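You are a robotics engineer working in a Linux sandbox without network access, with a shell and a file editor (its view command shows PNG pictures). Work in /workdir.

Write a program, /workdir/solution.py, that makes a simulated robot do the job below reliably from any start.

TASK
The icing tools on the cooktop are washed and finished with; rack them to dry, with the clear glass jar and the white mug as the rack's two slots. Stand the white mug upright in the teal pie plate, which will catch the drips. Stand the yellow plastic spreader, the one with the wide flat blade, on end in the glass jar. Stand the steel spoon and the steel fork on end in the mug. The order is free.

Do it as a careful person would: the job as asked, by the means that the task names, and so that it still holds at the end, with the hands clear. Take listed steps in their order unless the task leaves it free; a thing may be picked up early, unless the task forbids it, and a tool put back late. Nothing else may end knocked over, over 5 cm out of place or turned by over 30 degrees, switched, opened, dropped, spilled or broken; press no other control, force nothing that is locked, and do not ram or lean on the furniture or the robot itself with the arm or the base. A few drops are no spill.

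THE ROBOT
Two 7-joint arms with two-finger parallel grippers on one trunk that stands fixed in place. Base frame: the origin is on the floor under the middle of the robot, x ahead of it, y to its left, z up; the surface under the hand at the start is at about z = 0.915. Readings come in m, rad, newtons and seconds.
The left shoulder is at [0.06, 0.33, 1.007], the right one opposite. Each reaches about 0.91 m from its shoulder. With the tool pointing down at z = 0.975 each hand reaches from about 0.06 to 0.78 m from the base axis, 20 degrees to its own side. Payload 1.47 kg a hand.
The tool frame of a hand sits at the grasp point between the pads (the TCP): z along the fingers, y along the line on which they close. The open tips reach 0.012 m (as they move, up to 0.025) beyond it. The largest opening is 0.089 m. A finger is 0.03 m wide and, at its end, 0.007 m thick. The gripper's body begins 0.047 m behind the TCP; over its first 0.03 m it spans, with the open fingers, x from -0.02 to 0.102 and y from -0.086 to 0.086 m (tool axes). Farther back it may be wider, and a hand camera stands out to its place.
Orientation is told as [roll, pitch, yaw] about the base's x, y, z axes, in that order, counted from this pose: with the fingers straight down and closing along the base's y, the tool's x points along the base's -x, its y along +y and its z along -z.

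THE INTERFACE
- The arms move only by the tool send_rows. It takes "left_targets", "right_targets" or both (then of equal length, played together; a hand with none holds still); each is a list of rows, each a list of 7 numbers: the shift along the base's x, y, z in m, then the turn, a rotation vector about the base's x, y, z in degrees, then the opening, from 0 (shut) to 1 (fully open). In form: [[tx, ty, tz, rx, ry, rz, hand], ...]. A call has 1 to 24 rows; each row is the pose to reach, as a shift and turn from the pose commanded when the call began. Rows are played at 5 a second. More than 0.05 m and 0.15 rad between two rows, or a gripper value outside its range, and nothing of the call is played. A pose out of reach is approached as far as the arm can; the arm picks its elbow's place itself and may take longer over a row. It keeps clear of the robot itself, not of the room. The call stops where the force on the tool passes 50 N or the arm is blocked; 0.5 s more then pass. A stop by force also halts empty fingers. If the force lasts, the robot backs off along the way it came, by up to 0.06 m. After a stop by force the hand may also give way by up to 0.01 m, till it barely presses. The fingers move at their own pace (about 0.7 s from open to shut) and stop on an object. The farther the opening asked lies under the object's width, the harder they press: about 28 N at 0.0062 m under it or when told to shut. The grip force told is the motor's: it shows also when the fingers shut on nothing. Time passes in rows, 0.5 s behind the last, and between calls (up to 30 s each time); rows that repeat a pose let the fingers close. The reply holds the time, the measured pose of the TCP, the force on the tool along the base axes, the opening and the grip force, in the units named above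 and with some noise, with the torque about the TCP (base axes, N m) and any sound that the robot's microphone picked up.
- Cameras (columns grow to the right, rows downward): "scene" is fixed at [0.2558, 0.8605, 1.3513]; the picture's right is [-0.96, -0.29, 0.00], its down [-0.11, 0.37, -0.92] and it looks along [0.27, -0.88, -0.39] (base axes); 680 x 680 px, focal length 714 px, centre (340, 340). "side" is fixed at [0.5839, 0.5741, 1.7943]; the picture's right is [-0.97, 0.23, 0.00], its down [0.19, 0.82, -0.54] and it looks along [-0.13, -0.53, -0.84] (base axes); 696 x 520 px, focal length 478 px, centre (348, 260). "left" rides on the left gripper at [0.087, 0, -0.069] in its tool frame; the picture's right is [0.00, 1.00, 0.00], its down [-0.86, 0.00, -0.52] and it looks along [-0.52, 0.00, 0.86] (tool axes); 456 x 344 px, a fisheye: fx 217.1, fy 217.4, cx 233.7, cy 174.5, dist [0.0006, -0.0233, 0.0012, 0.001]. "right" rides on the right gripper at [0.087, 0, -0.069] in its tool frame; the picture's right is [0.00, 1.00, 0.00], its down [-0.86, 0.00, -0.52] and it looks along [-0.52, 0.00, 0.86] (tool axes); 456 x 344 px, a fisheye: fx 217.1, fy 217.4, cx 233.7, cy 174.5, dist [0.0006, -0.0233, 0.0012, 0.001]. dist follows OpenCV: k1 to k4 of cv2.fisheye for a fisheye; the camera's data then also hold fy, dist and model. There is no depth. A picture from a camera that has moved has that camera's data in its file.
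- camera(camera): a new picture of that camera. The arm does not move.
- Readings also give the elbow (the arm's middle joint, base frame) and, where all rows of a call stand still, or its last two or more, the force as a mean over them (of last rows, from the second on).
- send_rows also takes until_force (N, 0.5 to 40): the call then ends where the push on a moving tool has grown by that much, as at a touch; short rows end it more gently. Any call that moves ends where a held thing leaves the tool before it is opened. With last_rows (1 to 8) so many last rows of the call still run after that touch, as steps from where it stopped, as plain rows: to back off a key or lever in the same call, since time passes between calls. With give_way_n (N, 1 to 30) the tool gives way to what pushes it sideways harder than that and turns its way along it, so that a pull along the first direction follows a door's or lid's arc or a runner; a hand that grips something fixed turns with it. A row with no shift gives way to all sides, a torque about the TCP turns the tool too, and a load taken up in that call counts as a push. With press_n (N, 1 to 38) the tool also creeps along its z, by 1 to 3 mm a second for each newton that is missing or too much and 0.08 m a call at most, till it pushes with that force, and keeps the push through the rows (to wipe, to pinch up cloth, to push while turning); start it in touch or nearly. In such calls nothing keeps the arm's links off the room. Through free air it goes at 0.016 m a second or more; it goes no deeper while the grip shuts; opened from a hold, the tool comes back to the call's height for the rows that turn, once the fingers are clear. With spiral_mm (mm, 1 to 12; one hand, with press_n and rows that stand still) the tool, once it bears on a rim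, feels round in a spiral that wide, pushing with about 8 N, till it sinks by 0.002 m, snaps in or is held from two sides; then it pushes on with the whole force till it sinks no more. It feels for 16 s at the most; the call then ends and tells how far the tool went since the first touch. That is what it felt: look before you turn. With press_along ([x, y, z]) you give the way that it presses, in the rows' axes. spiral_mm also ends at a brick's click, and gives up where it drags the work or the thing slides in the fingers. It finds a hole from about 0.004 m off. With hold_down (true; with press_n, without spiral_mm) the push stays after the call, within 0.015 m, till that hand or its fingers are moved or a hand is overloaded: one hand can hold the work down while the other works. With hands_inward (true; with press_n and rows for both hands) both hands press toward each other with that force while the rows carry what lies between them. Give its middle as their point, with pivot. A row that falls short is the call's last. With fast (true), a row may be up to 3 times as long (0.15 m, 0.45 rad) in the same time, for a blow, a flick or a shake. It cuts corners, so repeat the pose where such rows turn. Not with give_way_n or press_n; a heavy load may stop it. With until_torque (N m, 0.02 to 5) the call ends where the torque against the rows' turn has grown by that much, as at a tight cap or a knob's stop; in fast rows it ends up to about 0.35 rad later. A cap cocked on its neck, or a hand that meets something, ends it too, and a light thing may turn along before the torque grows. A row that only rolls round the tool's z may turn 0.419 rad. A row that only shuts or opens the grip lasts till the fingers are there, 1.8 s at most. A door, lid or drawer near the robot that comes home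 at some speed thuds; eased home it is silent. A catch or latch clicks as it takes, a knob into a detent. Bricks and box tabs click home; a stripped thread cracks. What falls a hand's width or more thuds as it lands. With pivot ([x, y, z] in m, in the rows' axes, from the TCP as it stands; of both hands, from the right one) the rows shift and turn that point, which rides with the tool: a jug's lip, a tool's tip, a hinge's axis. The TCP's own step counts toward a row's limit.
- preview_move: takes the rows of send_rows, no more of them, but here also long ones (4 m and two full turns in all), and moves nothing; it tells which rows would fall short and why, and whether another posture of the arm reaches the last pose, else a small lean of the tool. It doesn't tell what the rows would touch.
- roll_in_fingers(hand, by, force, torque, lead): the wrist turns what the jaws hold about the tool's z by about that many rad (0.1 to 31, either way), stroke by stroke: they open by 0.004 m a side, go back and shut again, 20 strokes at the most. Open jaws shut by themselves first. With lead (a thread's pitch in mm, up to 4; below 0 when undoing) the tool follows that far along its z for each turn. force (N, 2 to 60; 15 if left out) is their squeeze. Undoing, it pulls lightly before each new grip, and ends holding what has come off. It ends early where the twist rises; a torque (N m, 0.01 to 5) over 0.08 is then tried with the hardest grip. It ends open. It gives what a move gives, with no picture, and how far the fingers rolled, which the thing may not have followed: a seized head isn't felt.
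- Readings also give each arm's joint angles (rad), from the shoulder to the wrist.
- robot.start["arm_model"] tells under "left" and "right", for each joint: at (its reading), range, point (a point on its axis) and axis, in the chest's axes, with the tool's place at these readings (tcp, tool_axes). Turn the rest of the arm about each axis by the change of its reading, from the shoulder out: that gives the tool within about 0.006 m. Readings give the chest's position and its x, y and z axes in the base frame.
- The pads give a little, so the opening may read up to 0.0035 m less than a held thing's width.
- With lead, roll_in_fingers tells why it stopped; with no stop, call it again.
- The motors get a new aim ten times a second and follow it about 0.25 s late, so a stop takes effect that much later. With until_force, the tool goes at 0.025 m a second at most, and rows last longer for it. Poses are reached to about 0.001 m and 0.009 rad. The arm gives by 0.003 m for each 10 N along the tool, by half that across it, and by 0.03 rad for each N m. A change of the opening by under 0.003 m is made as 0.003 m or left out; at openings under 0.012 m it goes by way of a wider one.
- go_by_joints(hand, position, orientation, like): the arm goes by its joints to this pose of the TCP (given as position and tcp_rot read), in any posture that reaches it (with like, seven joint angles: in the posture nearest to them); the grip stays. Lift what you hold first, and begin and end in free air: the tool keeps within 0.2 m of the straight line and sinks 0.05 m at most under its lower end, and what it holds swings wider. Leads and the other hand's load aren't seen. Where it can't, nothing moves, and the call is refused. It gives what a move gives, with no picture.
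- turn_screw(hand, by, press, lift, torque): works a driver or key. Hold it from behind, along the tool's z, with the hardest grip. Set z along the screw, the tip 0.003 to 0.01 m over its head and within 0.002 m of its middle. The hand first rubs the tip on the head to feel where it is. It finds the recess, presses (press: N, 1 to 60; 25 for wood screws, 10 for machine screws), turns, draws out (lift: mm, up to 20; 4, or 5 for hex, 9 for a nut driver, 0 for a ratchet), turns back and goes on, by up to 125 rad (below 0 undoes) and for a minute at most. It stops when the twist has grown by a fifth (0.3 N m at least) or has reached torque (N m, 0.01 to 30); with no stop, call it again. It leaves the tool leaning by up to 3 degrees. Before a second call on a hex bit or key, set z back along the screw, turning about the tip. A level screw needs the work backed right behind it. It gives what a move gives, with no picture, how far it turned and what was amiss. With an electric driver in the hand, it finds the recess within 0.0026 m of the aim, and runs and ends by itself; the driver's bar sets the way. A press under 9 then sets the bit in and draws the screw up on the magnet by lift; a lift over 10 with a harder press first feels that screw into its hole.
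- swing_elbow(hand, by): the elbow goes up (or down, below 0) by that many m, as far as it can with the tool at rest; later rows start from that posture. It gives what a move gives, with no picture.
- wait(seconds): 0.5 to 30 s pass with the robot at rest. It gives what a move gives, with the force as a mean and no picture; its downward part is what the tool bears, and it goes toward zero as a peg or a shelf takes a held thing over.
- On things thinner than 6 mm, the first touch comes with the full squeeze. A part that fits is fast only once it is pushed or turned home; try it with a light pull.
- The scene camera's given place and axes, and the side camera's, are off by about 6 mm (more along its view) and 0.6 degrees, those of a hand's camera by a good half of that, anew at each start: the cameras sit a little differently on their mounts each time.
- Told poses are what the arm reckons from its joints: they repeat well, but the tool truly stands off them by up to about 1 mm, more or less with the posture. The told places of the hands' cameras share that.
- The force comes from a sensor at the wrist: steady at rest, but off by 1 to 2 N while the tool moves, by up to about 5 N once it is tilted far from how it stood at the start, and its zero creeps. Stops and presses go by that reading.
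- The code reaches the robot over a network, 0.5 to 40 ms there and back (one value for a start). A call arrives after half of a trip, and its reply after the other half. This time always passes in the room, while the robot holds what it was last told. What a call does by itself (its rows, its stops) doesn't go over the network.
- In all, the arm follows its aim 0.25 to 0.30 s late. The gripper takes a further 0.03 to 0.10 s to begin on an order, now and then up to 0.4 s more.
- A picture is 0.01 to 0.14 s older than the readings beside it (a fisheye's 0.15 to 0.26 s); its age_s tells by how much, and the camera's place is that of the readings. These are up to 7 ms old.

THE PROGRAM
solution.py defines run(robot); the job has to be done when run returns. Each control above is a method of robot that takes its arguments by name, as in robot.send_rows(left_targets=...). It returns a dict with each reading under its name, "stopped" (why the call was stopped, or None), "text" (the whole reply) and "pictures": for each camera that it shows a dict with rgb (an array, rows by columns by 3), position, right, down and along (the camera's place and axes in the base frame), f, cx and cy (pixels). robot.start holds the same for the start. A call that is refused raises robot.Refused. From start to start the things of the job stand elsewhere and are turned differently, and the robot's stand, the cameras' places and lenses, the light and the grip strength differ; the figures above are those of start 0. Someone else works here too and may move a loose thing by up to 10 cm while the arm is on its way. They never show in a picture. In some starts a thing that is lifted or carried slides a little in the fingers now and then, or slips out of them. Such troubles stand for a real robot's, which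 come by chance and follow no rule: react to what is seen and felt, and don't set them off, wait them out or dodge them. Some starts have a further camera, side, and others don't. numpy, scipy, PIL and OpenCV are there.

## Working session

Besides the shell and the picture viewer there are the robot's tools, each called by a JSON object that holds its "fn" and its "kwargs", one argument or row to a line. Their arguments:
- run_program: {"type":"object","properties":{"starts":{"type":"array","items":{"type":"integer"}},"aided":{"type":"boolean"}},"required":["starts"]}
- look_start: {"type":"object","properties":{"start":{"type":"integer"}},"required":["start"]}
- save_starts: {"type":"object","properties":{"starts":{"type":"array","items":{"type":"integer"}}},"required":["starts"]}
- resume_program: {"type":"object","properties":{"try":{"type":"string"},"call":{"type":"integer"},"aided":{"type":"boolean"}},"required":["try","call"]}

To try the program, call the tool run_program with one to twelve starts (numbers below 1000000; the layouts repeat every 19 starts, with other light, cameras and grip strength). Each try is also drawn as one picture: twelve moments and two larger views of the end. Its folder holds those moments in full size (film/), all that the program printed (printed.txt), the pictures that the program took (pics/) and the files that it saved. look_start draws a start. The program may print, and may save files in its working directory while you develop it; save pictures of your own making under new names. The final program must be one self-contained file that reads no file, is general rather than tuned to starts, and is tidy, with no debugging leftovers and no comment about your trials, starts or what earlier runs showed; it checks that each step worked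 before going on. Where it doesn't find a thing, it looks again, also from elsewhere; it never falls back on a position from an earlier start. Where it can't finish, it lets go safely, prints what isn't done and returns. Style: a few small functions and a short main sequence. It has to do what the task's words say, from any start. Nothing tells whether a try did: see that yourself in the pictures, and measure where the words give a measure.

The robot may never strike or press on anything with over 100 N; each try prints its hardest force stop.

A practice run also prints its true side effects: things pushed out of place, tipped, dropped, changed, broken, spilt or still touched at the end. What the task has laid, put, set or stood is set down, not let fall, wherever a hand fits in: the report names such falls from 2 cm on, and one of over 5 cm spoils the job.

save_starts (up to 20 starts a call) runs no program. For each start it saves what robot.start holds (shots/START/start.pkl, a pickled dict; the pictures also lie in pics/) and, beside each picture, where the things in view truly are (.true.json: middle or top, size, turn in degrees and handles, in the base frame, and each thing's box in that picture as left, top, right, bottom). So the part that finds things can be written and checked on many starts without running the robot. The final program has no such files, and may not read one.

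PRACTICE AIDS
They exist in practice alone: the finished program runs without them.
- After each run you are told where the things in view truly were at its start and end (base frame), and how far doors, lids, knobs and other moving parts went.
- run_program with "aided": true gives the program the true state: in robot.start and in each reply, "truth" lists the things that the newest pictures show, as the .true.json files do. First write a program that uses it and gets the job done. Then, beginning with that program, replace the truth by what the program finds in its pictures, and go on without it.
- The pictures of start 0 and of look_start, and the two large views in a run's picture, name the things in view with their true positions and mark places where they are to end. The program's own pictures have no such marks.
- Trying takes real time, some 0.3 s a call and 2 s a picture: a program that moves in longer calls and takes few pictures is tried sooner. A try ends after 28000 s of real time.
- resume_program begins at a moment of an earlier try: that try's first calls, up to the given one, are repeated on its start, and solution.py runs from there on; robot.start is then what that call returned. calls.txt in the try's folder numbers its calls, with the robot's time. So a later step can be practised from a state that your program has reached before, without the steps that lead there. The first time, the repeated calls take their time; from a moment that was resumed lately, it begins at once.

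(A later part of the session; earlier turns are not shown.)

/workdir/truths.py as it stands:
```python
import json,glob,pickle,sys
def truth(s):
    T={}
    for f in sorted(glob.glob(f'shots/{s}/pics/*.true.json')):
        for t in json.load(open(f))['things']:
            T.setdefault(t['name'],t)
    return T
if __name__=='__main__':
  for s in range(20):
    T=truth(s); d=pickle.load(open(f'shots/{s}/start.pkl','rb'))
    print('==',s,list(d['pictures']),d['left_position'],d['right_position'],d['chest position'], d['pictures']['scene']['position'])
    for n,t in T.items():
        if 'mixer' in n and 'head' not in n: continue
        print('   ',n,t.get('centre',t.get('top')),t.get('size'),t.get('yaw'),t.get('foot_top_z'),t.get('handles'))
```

View /workdir/viz/all_side.jpg

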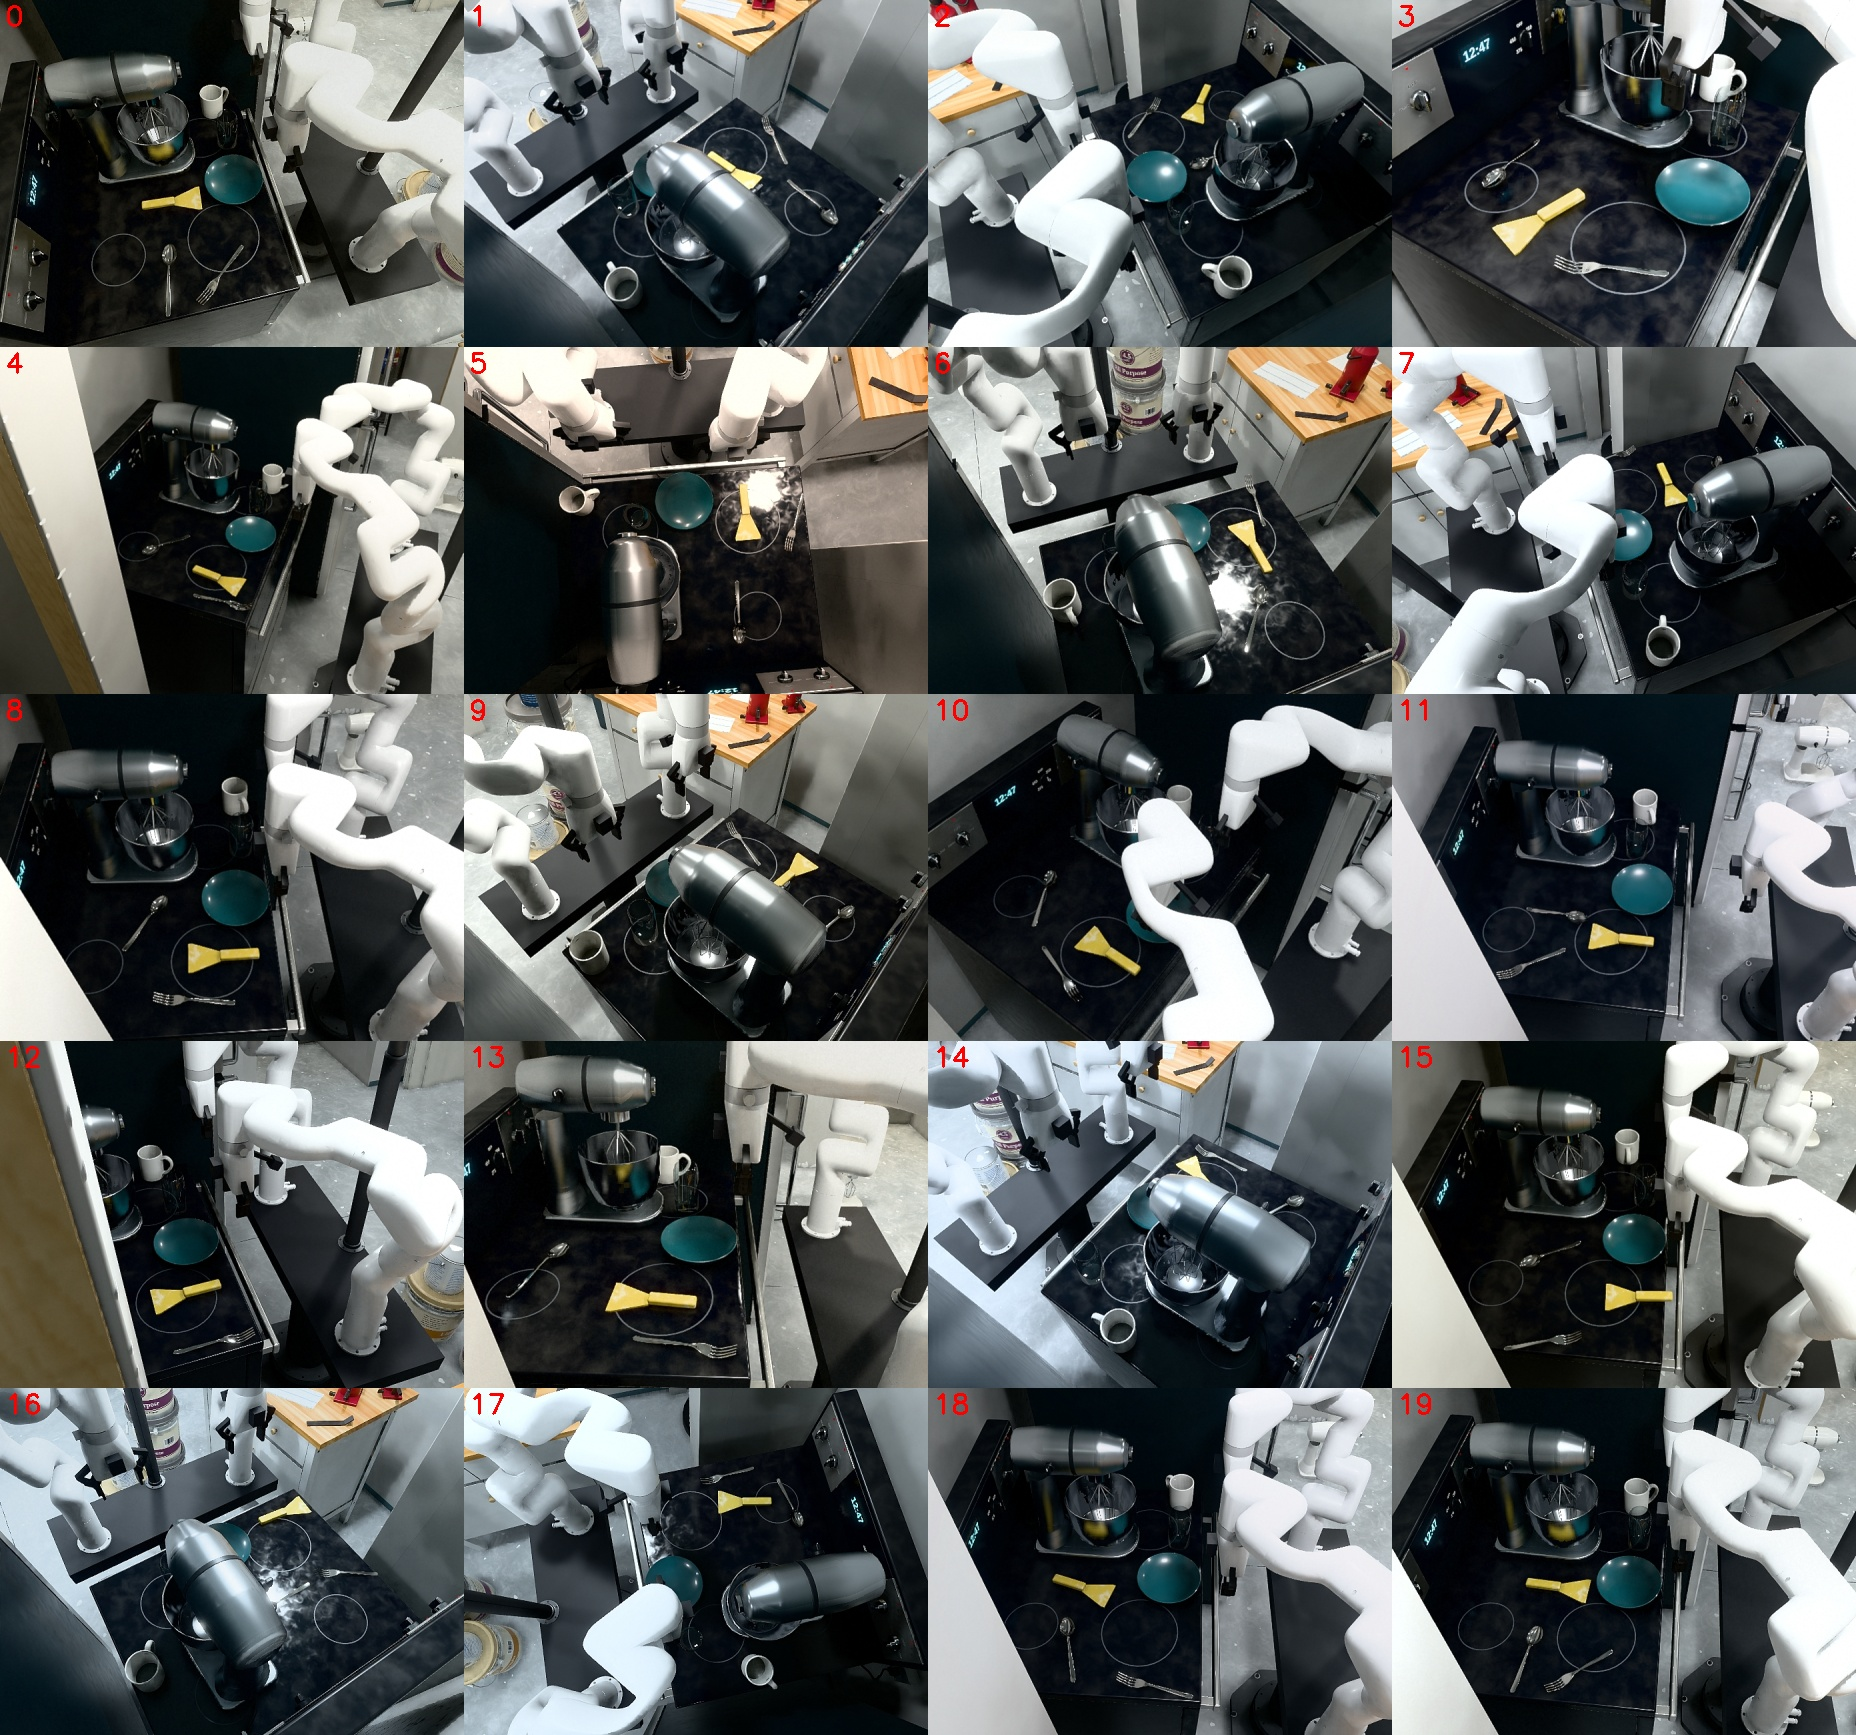

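View /workdir/viz/all_scene.jpg

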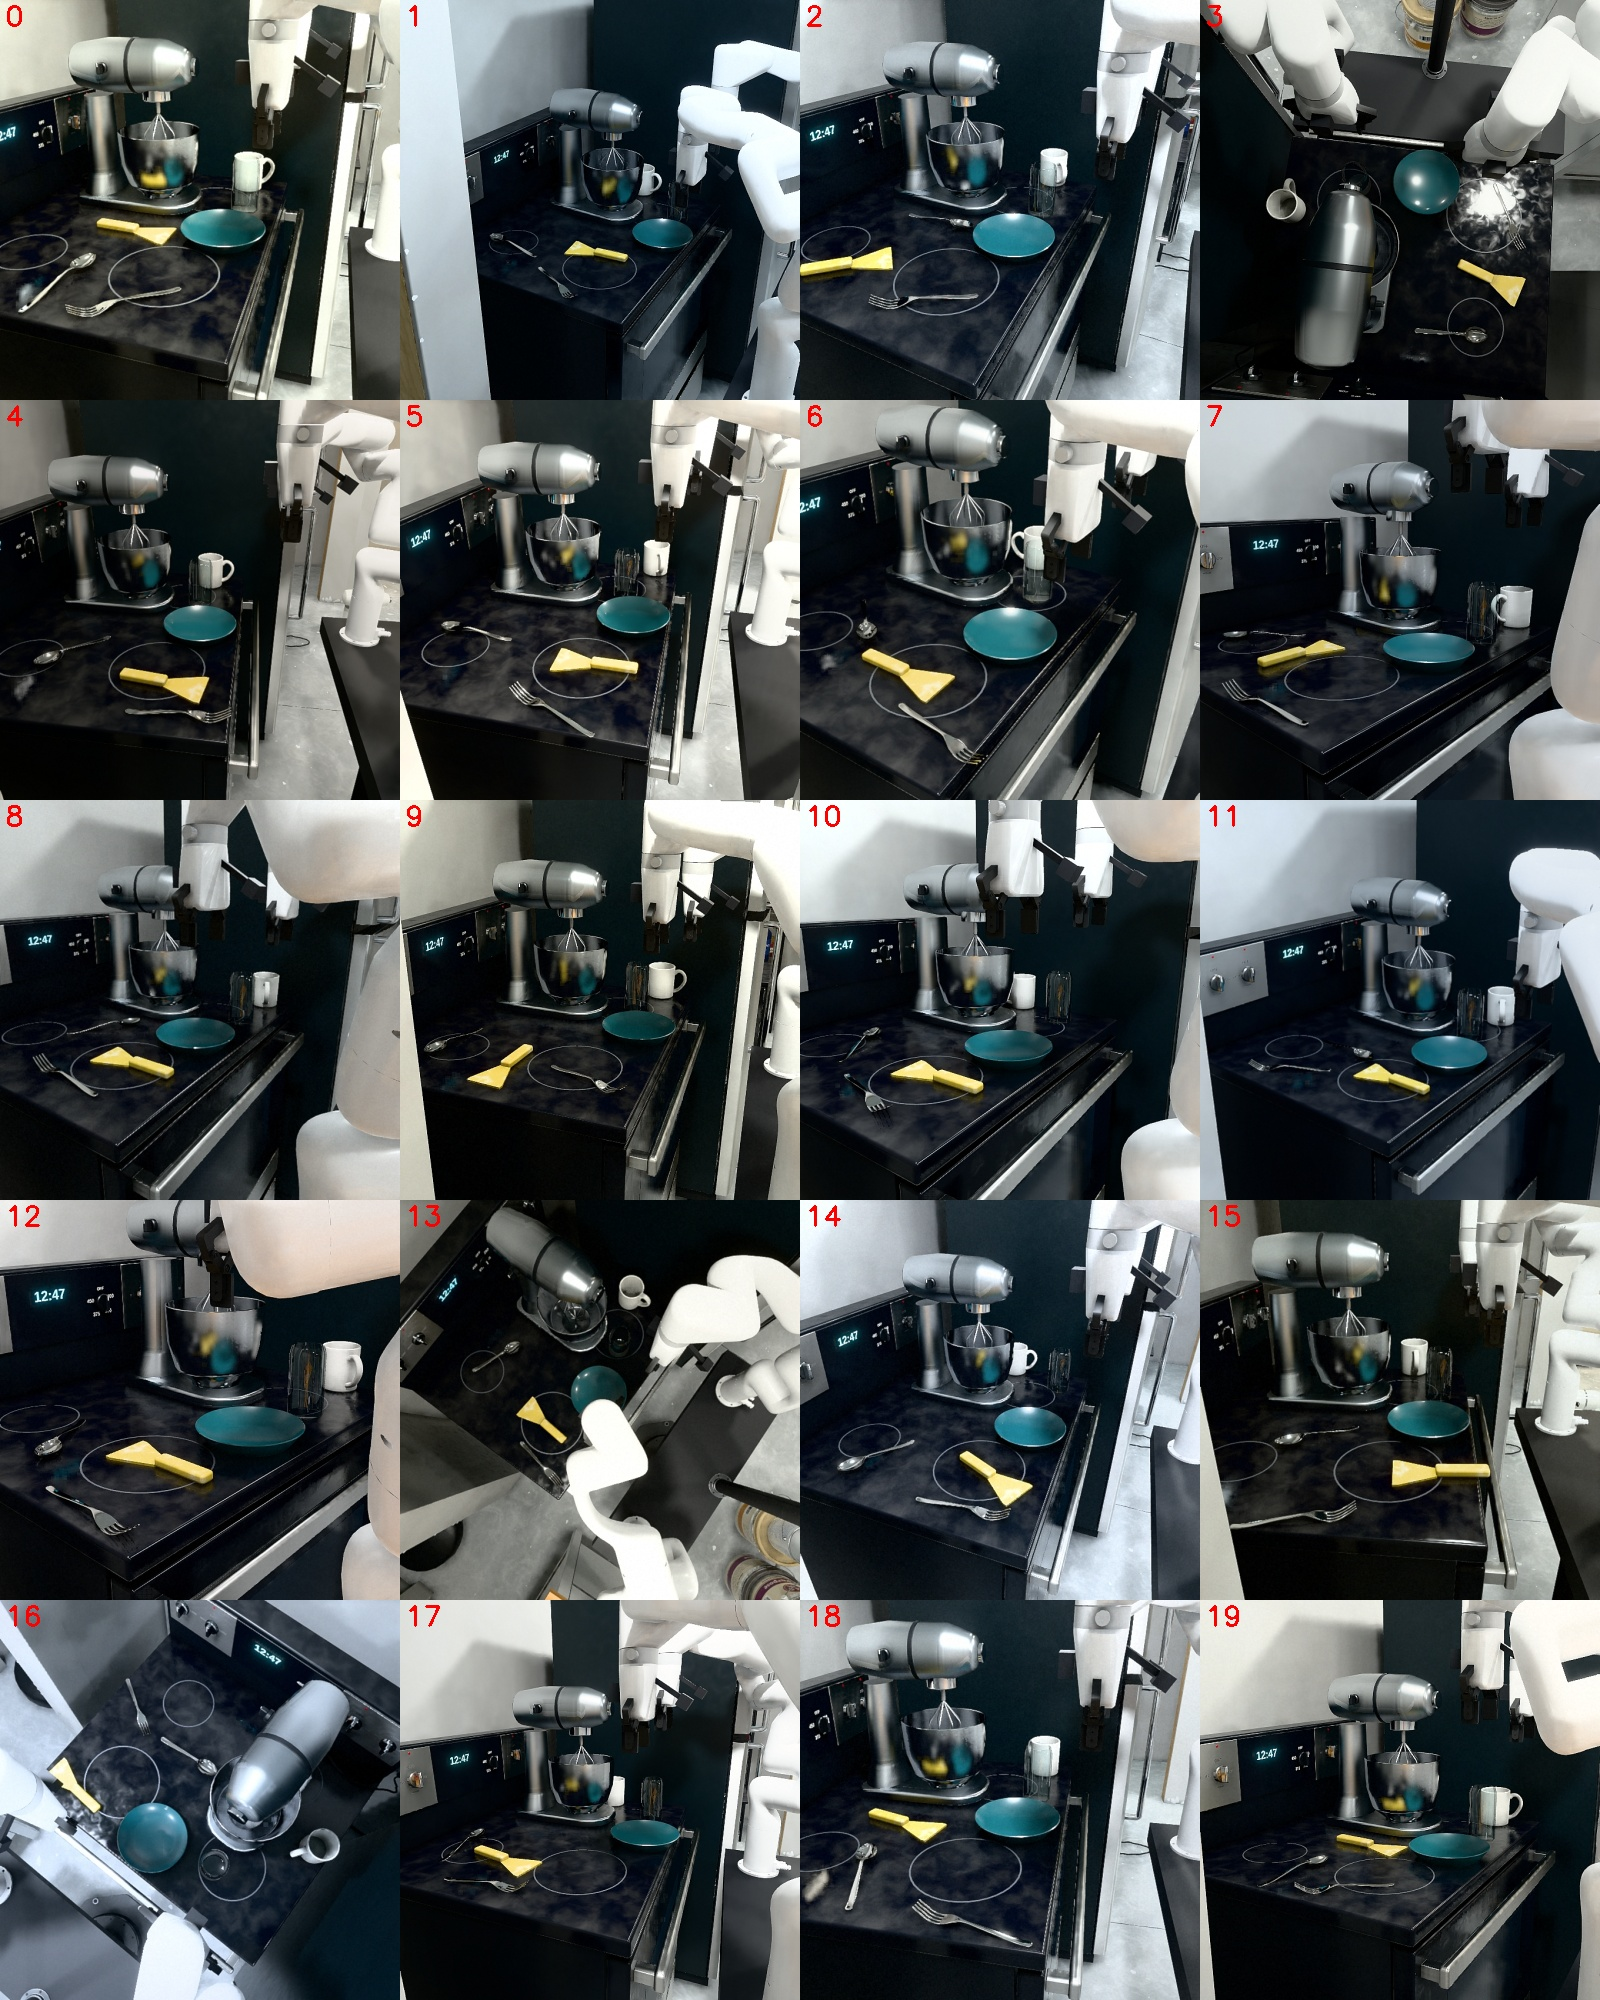

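View /workdir/viz/all_right.jpg

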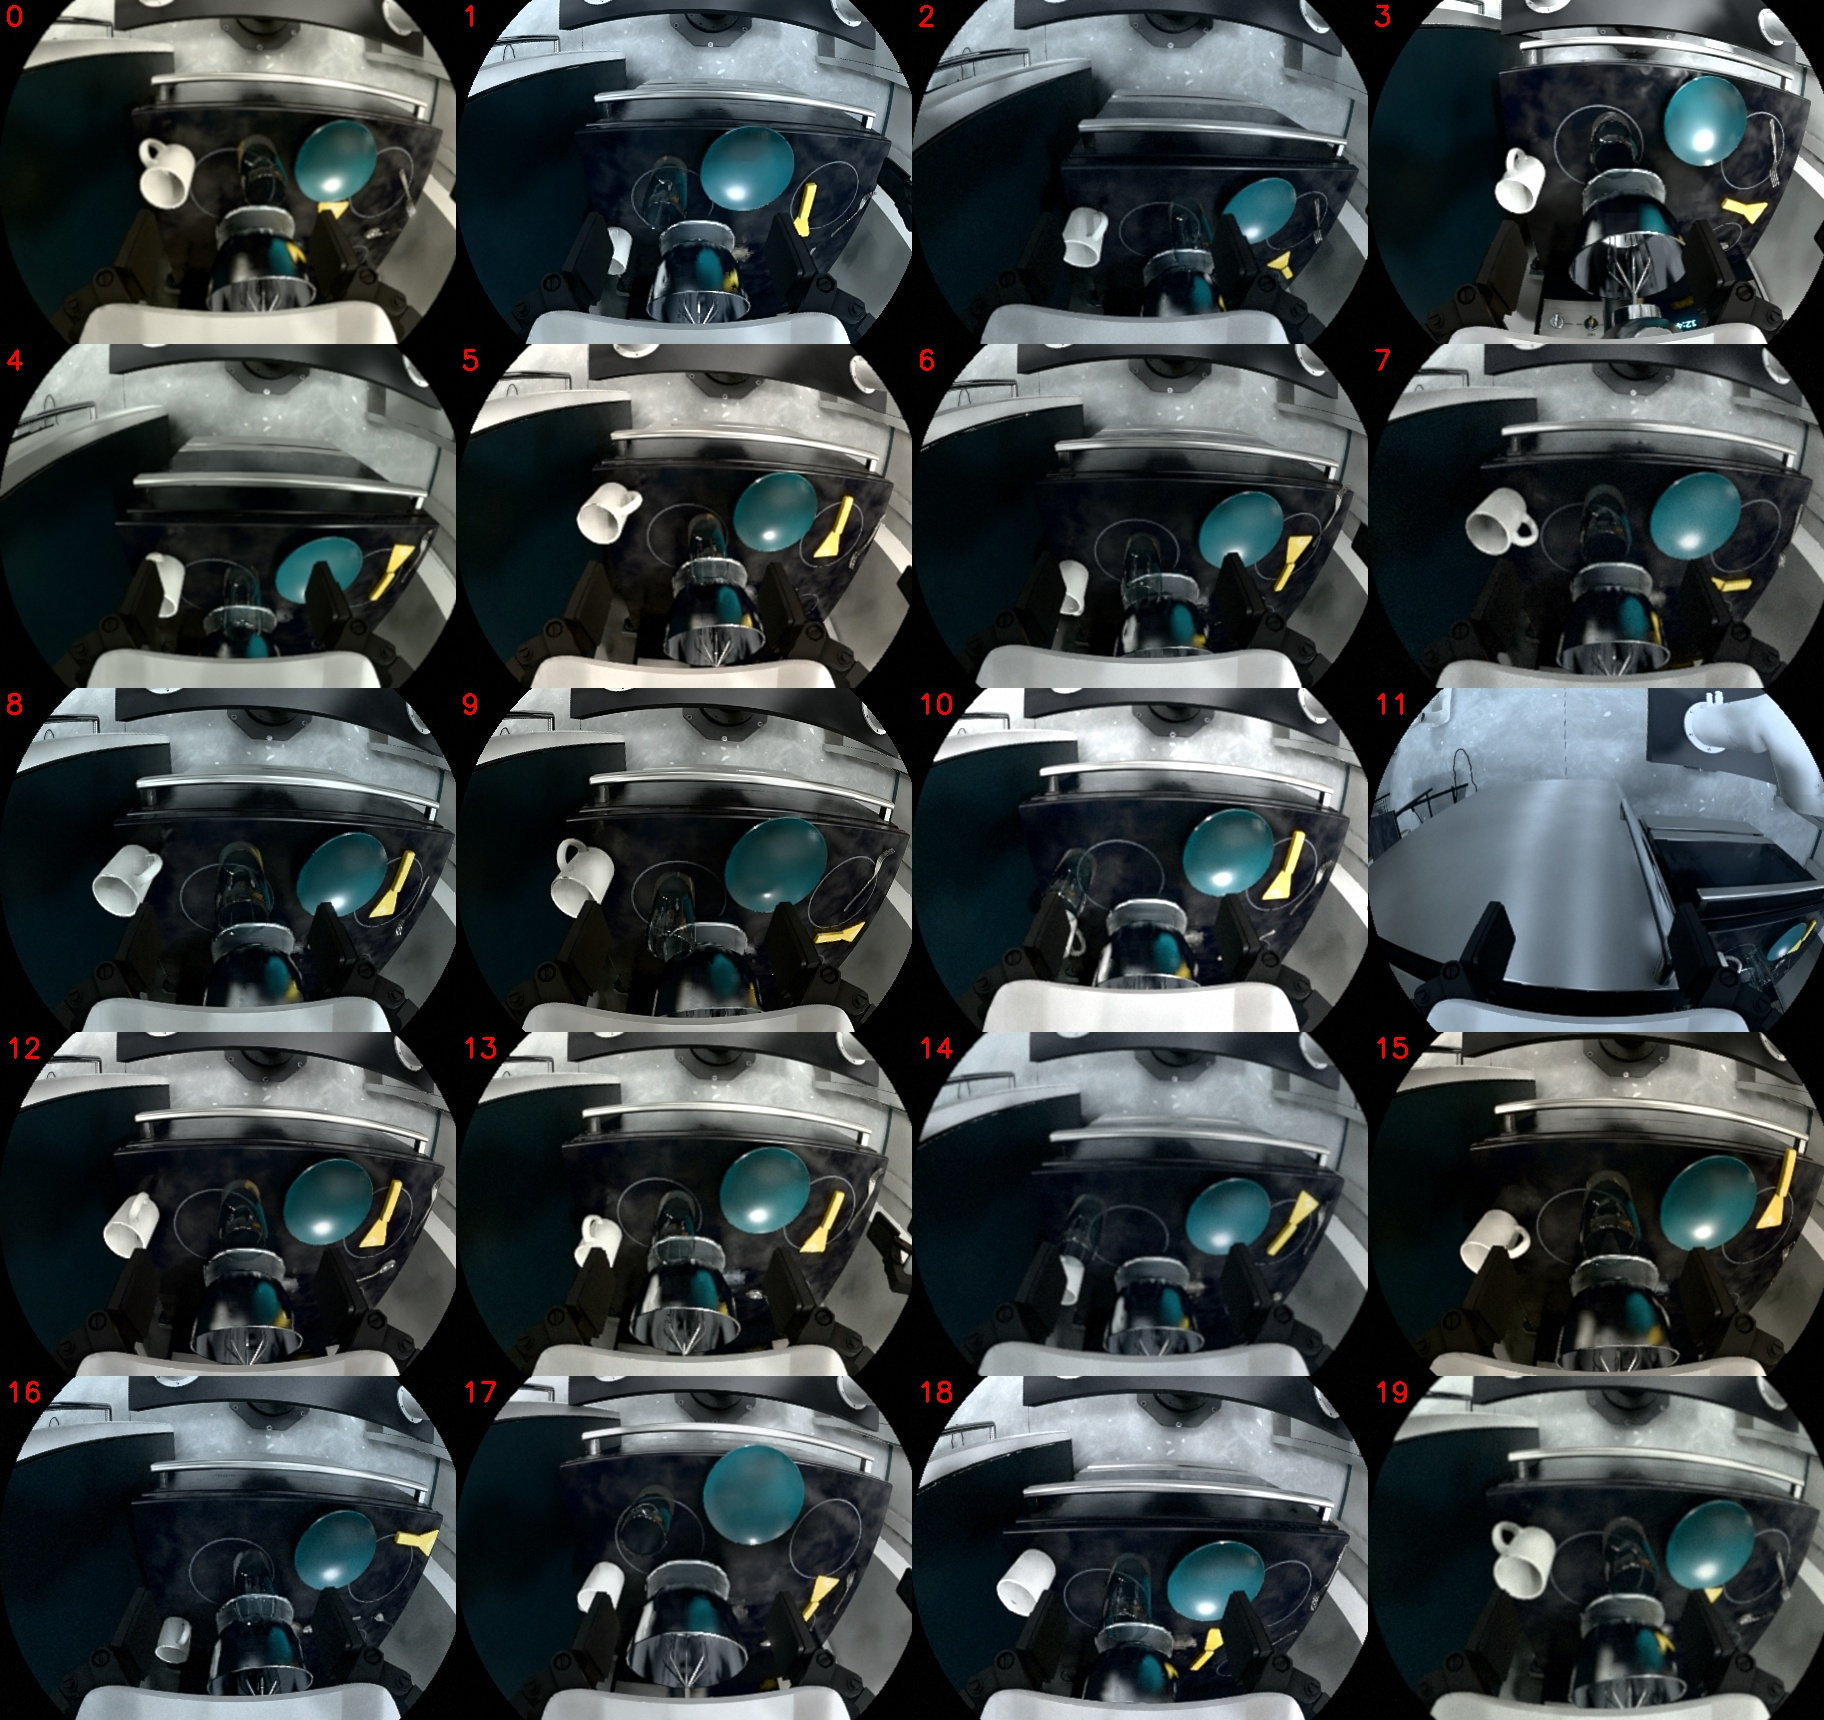

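```bash
cd /workdir; cat > geo.py <<'E'
import numpy as np,cv2,pickle,json
def project(c,P):
    d=np.asarray(P,float)-c['position']
    x,y,z=d@np.asarray(c['right']),d@np.asarray(c['down']),d@np.asarray(c['along'])
    if c.get('model')=='fisheye':
        r=np.hypot(x,y)+1e-12; t=np.arctan2(r,z); k=c['dist']; t2=t*t
        s=t*(1+t2*(k[0]+t2*(k[1]+t2*(k[2]+t2*k[3]))))/r
        return np.stack([c['cx']+c['f']*x*s,c['cy']+c['fy']*y*s],-1)
    z=np.maximum(z,1e-3)
    return np.stack([c['cx']+c['f']*x/z,c['cy']+c.get('fy',c['f'])*y/z],-1)
def ray(c,u,v):
    x=(np.asarray(u,float)-c['cx'])/c['f']; y=(np.asarray(v,float)-c['cy'])/c.get('fy',c['f'])
    if c.get('model')=='fisheye':
        rd=np.hypot(x,y)+1e-12; t=rd.copy(); k=c['dist']
        for _ in range(10):
            t2=t*t; t=rd/(1+t2*(k[0]+t2*(k[1]+t2*(k[2]+t2*k[3]))))
        x,y,z=x/rd*np.sin(t),y/rd*np.sin(t),np.cos(t)
    else: z=np.ones_like(x)
    d=x[...,None]*np.asarray(c['right'])+y[...,None]*np.asarray(c['down'])+z[...,None]*np.asarray(c['along'])
    return d/np.linalg.norm(d,axis=-1,keepdims=True)
def hit(c,u,v,val,ax=2):
    d=ray(c,u,v); p=np.asarray(c['position'])
    return p+d*((val-p[ax])/d[...,ax])[...,None]
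def ortho(c,x0,x1,y0,y1,z,res):
    xs=np.arange(x1,x0,-res); ys=np.arange(y1,y0,-res)
    X,Y=np.meshgrid(xs,ys,indexing='ij')
    uv=project(c,np.stack([X,Y,np.full_like(X,z)],-1)).astype(np.float32)
    return cv2.remap(c['rgb'],uv[...,0],uv[...,1],cv2.INTER_LINEAR)
def start(s): return pickle.load(open(f'/workdir/shots/{s}/start.pkl','rb'))
def gam(im,g=0.5): return (255*(im/255.)**g).astype(np.uint8)
def save(n,im): cv2.imwrite(n,im[:,:,::-1] if im.ndim==3 else im)
def loadpic(p):
    p=p[:-4] if p.endswith('.png') else p
    c=json.load(open(p+'.json'))
    for k in ('position','right','down','along','dist'):
        if k in c: c[k]=np.array(c[k])
    c['rgb']=cv2.imread(p+'.png')[:,:,::-1].copy(); return c
E
python3 -c "
from geo import *
from truths import truth
out=[]
for s,cam in ((5,'side'),(16,'scene'),(17,'side')):
    c=start(s)['pictures'][cam]; b=truth(s)['mixing bowl']['centre']
    im=gam(ortho(c,b[0]-.45,b[0]+.45,b[1]-.45,b[1]+.65,.915,.002)).copy()
    for k in range(-4,7):
        y=int((.65-k*.1)/.002); cv2.line(im,(y,0),(y,450),(255,0,0),1); cv2.putText(im,str(k/10),(y,12),0,.4,(255,255,0))
    for k in range(-4,5):
        x=int((.45-k*.1)/.002); cv2.line(im,(0,x),(550,x),(255,0,0),1); cv2.putText(im,str(k/10),(0,x),0,.4,(255,255,0))
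    out.append(im[:450,:550])
save('viz/o.png',np.hstack(out))
c=start(14)['pictures']['scene']; a=cv2.resize(gam(c['rgb'][0:300,400:680],.7),None,fx=2,fy=2,interpolation=cv2.INTER_CUBIC)
c=start(6)['pictures']['scene']; b=cv2.resize(gam(c['rgb'][20:320,350:650],.7),None,fx=2,fy=2,interpolation=cv2.INTER_CUBIC)
c=start(12)['pictures']['scene']; d=cv2.resize(gam(c['rgb'][220:370,470:630],.6),None,fx=4,fy=4,interpolation=cv2.INTER_CUBIC)
save('viz/g.png',np.hstack([a,b,d]))
"
```

```text
(no output)
```

View /workdir/viz/o.png

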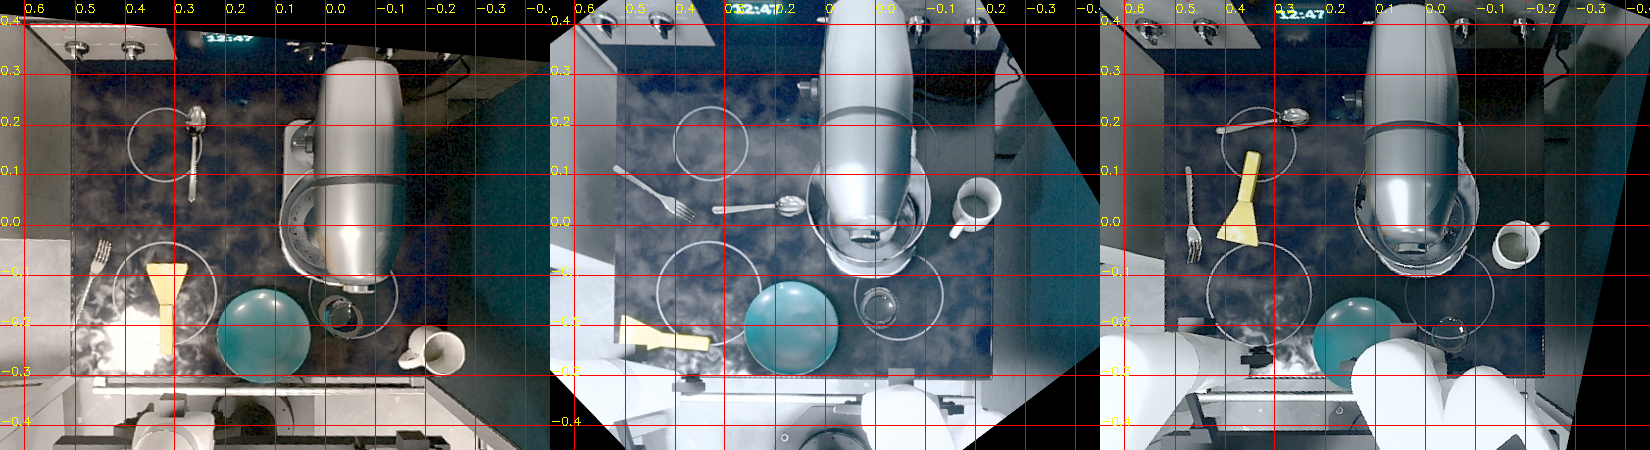

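View /workdir/viz/g.png

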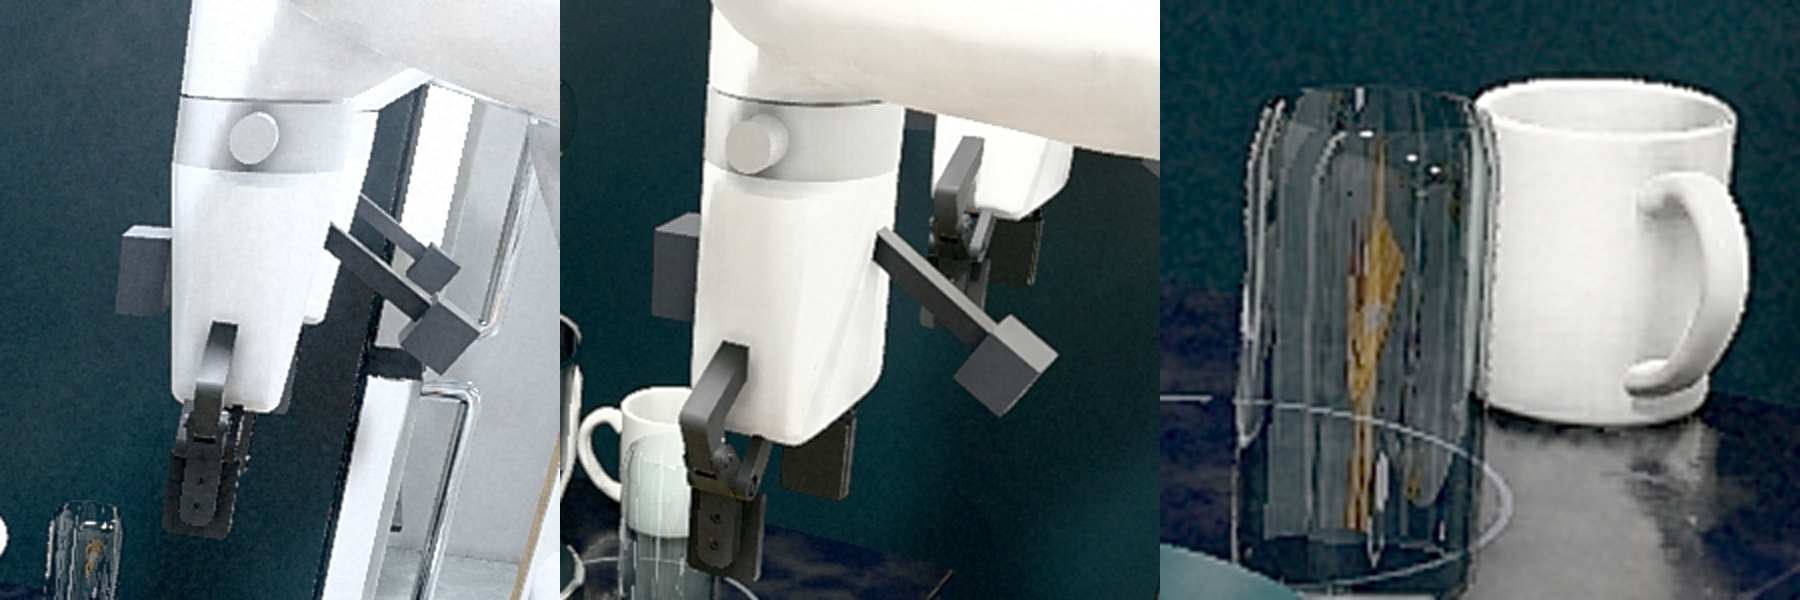

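```bash
cd /workdir; cat > ov.py <<'E'
from geo import *
from truths import truth
def line(im,c,a,b,col):
    P=np.linspace(a,b,60); d=(P-c['position'])@c['along']
    uv=project(c,P[d>0.05]) if (d>0.05).sum()>1 else None
    if uv is not None: cv2.polylines(im,[np.clip(uv,-3000,3000).astype(np.int32)],False,col,1)
def box(im,c,lo,hi,col,off):
    import itertools
    C=[np.array(p)+off for p in itertools.product(*zip(lo,hi))]
    for i in range(8):
        for k in (1,2,4):
            if not i&k: line(im,c,C[i],C[i|k],col)
out=[]
for s,cam in ((2,'side'),(1,'side'),(0,'side'),(4,'side'),(11,'scene'),(16,'scene')):
    c=start(s)['pictures'][cam]; T=truth(s); b=T['mixing bowl']['centre'] if 'mixing bowl' in T else [0.815,-0.1]
    off=np.array([b[0],b[1],0]); im=gam(c['rgb'],.5).copy()
    box(im,c,(-.305,-.24,.914),(.30,.515,.915),(255,0,0),off)
    box(im,c,(.29,-.24,.915),(.37,.515,1.17),(0,255,0),off)
    box(im,c,(-.04,.56,0),(.4,.9,2),(255,255,0),off)
    box(im,c,(-.40,-1.0,0),(.35,-.32,1.75),(255,0,255),off)
    box(im,c,(-.095,-.07,1.19),(.22,.07,1.33),(0,255,255),off)
    box(im,c,(-.105,-.105,.915),(.22,.105,1.11),(0,255,255),off)
    if cam=='scene': im=cv2.resize(im,(520,520)); im=np.pad(im,((0,0),(0,176),(0,0)))
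    out.append(im)
save('viz/o.jpg',np.vstack([np.hstack(out[:3]),np.hstack(out[3:])]))
E
python3 ov.py
```

```text
(no output)
```

View /workdir/viz/o.jpg

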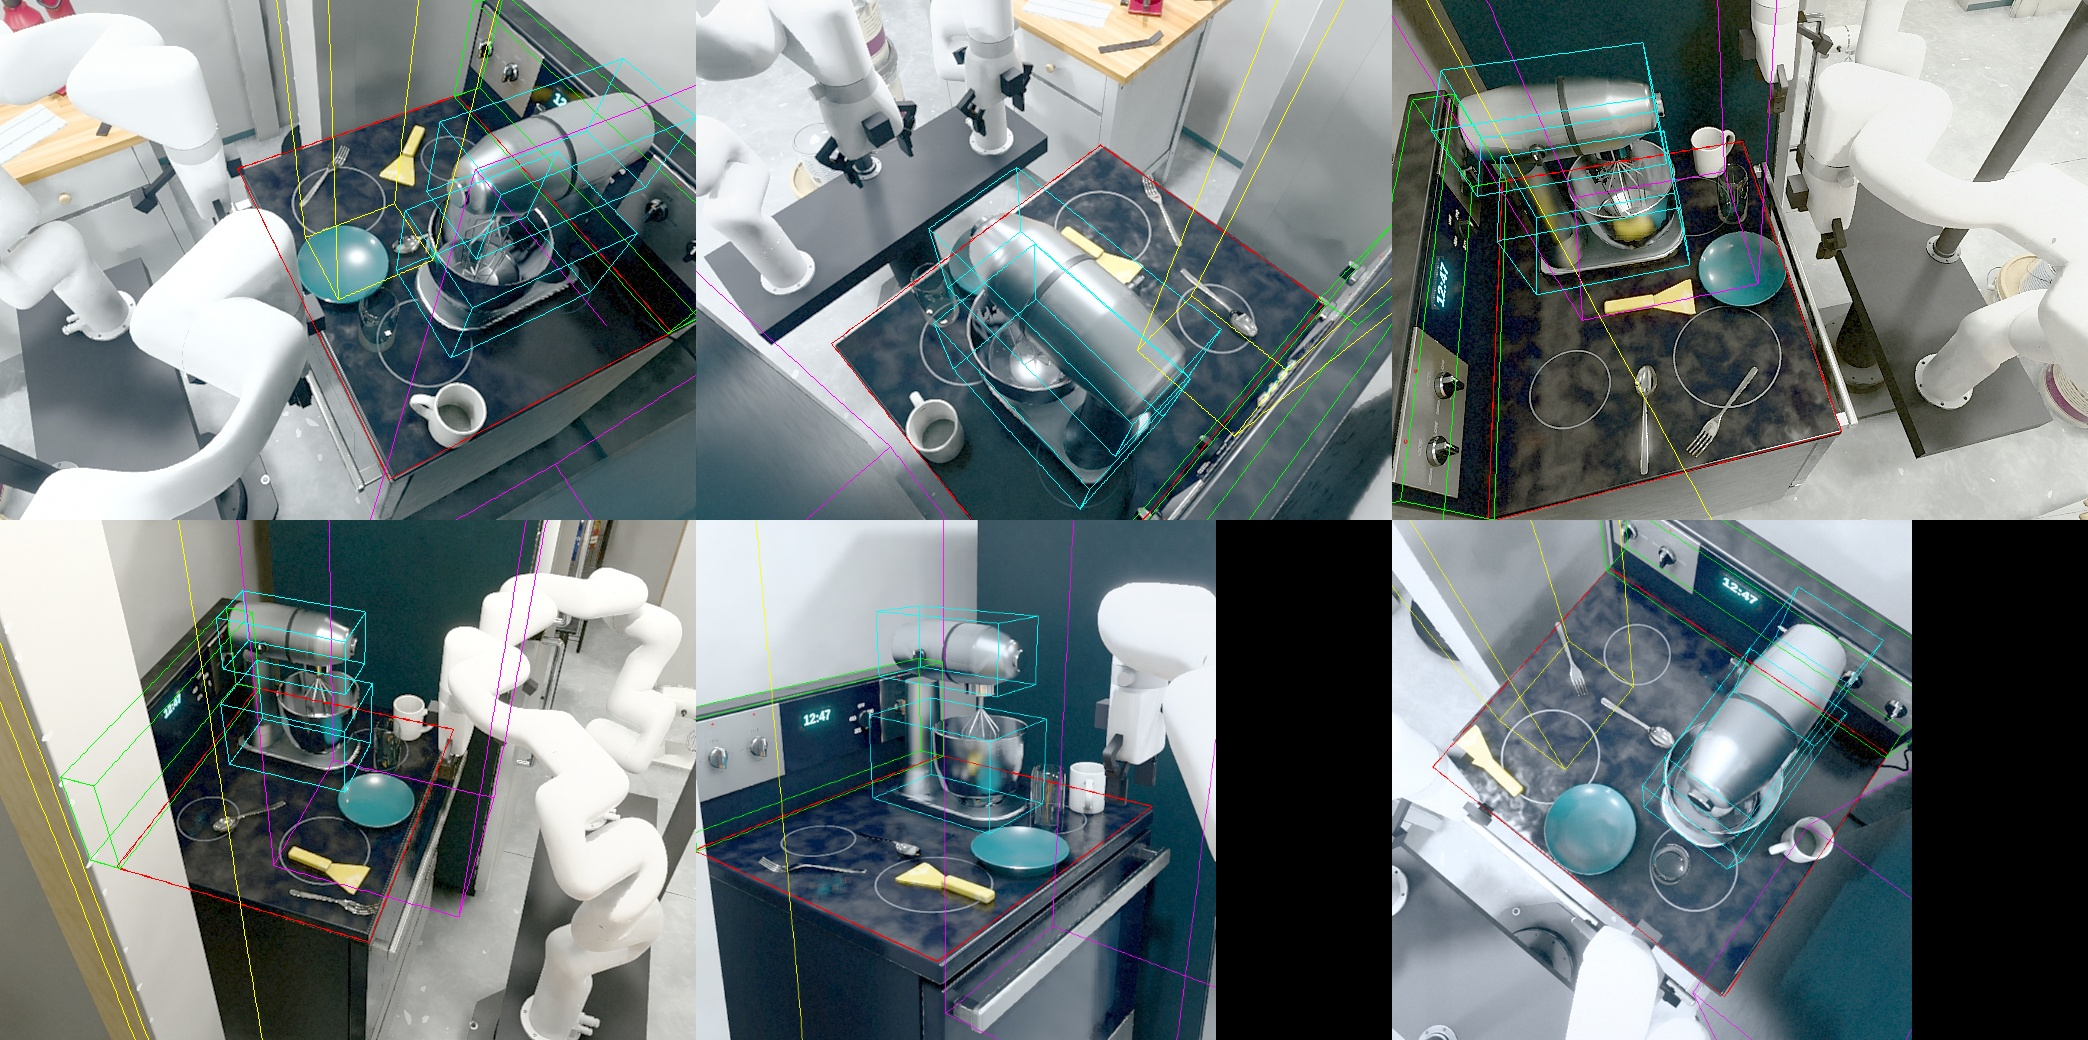

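```bash
cd /workdir; cat > t.py <<'E'
from geo import *
from truths import truth
def off(s):
    T=truth(s); b=T['mixing bowl']['centre'] if 'mixing bowl' in T else [0.815,-0.1]; return np.array(b[:2])
def vert(obs):
    A=[];B=[]
    for s,cam,u,v in obs:
        c=start(s)['pictures'][cam]; d=ray(c,u,v)[:2]; d/=np.linalg.norm(d); n=np.array([-d[1],d[0]])
        A.append(n);B.append(n@(c['position'][:2]-off(s)))
    x=np.linalg.lstsq(np.array(A),np.array(B),rcond=None)[0]; return x.round(3),(np.array(A)@x-B).round(3)
k=680/520
print('pillar',vert([(2,'side',327,100),(1,'side',560,95),(16,'scene',(1455-1392)*k,(625-520)*k)]))
print('fridge back',vert([(11,'scene',(977-696)*k,50*k),(4,'side',270,50),(0,'scene',199,30)]))
for s in (0,5,10,3):
    c=start(s)['pictures']['right']; 
c=start(0)['pictures']['right']; print(hit(c,148,66,0)[:2]-off(0),hit(c,152,37,0)[:2]-off(0))
c=start(5)['pictures']['right']; print(hit(c,172,84,0)[:2]-off(5),hit(c,175,57,0)[:2]-off(5))
c=start(0)['pictures']['scene']; print(hit(c,528,652,0)[:2]-off(0),hit(c,470,642,0)[:2]-off(0),hit(c,547,640,0)[:2]-off(0))
# gripper outline in start 14 scene (zoom 2, x0=400)
d=start(14); c=d['pictures']['scene']; p=np.array(d['left_position'])
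for n,(u,v) in dict(tipL=(165,528),tipR=(222,535),bodyL=(173,395),bodyR=(278,410),boxLo=(116,311),boxHi=(122,232),bodyTopL=(175,165),bodyTopR=(355,165),flangeL=(181,95),camLo=(440,373),camR=(480,340),brk=(330,225)).items():
    q=hit(c,400+u/2,v/2,p[1],1)-p; print(n,'tool x %.3f z %.3f'%(-q[0],-q[2]))
E
python3 t.py
cat > solution.py <<'E'
import numpy as np
from scipy.spatial.transform import Rotation as Rot
R0=np.diag([-1.,1,-1])
def rot(r,h): return Rot.from_euler('xyz',r[h+'_tcp_rot']).as_matrix()@R0
def tool(yaw,tilt):
    return Rot.from_euler('ZY',[yaw,-tilt],degrees=True).as_matrix()@R0
class A:
    def __init__(s,robot,h):
        s.robot=robot;s.h=h;s.p=np.array(robot.start[h+'_position']);s.R=rot(robot.start,h);s.g=1
    def go(s,p,R=None,g=None,**k):
        p=np.array(p,float);R=s.R if R is None else R; g=s.g if g is None else g
        w=Rot.from_matrix(R@s.R.T).as_rotvec(); d=p-s.p
        n=int(max(np.linalg.norm(d)/.035,np.linalg.norm(w)/.12))+1
        rows=[[*(d*i/n),*np.degrees(w*i/n),g] for i in range(1,n+1)]
        r=s.robot.send_rows(**{s.h+'_targets':rows},**k); s.p=p;s.R=R;s.g=g
        print(r['text']); print(list(r), list(r['pictures'])); return r
def run(robot):
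    L=A(robot,'left');R=A(robot,'right')
    L.go([.62,.2,1.12],tool(0,0)); r=robot.camera(camera='left'); print(r['text'],list(r))
    L.go([.68,.1,1.02],tool(0,0)); robot.camera(camera='left')
    L.go([.66,.2,1.0],tool(90,0),.5); robot.camera(camera='left')
    L.go([.71,.31,1.0],tool(90,0)); robot.camera(camera='left')
    L.go([.556,.33,1.0],tool(41,0),0); robot.camera(camera='left')
    L.go([.45,.33,1.1],tool(41,0),1)
    R.go([.45,-.11,1.15],tool(0,0)); robot.camera(camera='right')
    R.go([.45,-.11,1.10],tool(0,0)); robot.camera(camera='right')
    R.go([.5,-.14,1.12],tool(0,-20)); robot.camera(camera='right')
    R.go([.467,-.265,1.10],tool(0,0)); robot.camera(camera='right')
    print(robot.preview_move(right_targets=[[0.6,0,0,0,0,0,1]]))
E
```

```text
pillar (array([-0.037,  0.629]), array([ 0.012,  0.002, -0.014]))
fridge back (array([ 0.305, -0.407]), array([-0.   , -0.003,  0.003]))
[-0.36556046 -0.55847222] [-0.54411    -0.52325539]
[-0.27106117 -0.42422115] [-0.43587806 -0.39618069]
[-0.45954975 -0.40338189] [-0.32257734 -0.39337721] [-0.50159197 -0.45523205]
tipL tool x -0.020 z 0.032
tipR tool x 0.009 z 0.032
bodyL tool x -0.025 z -0.040
bodyR tool x 0.027 z -0.037
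boxLo tool x -0.057 z -0.079
boxHi tool x -0.058 z -0.116
bodyTopL tool x -0.036 z -0.147
bodyTopR tool x 0.043 z -0.150
flangeL tool x -0.037 z -0.176
camLo tool x 0.096 z -0.062
camR tool x 0.110 z -0.078
brk tool x 0.036 z -0.124
```

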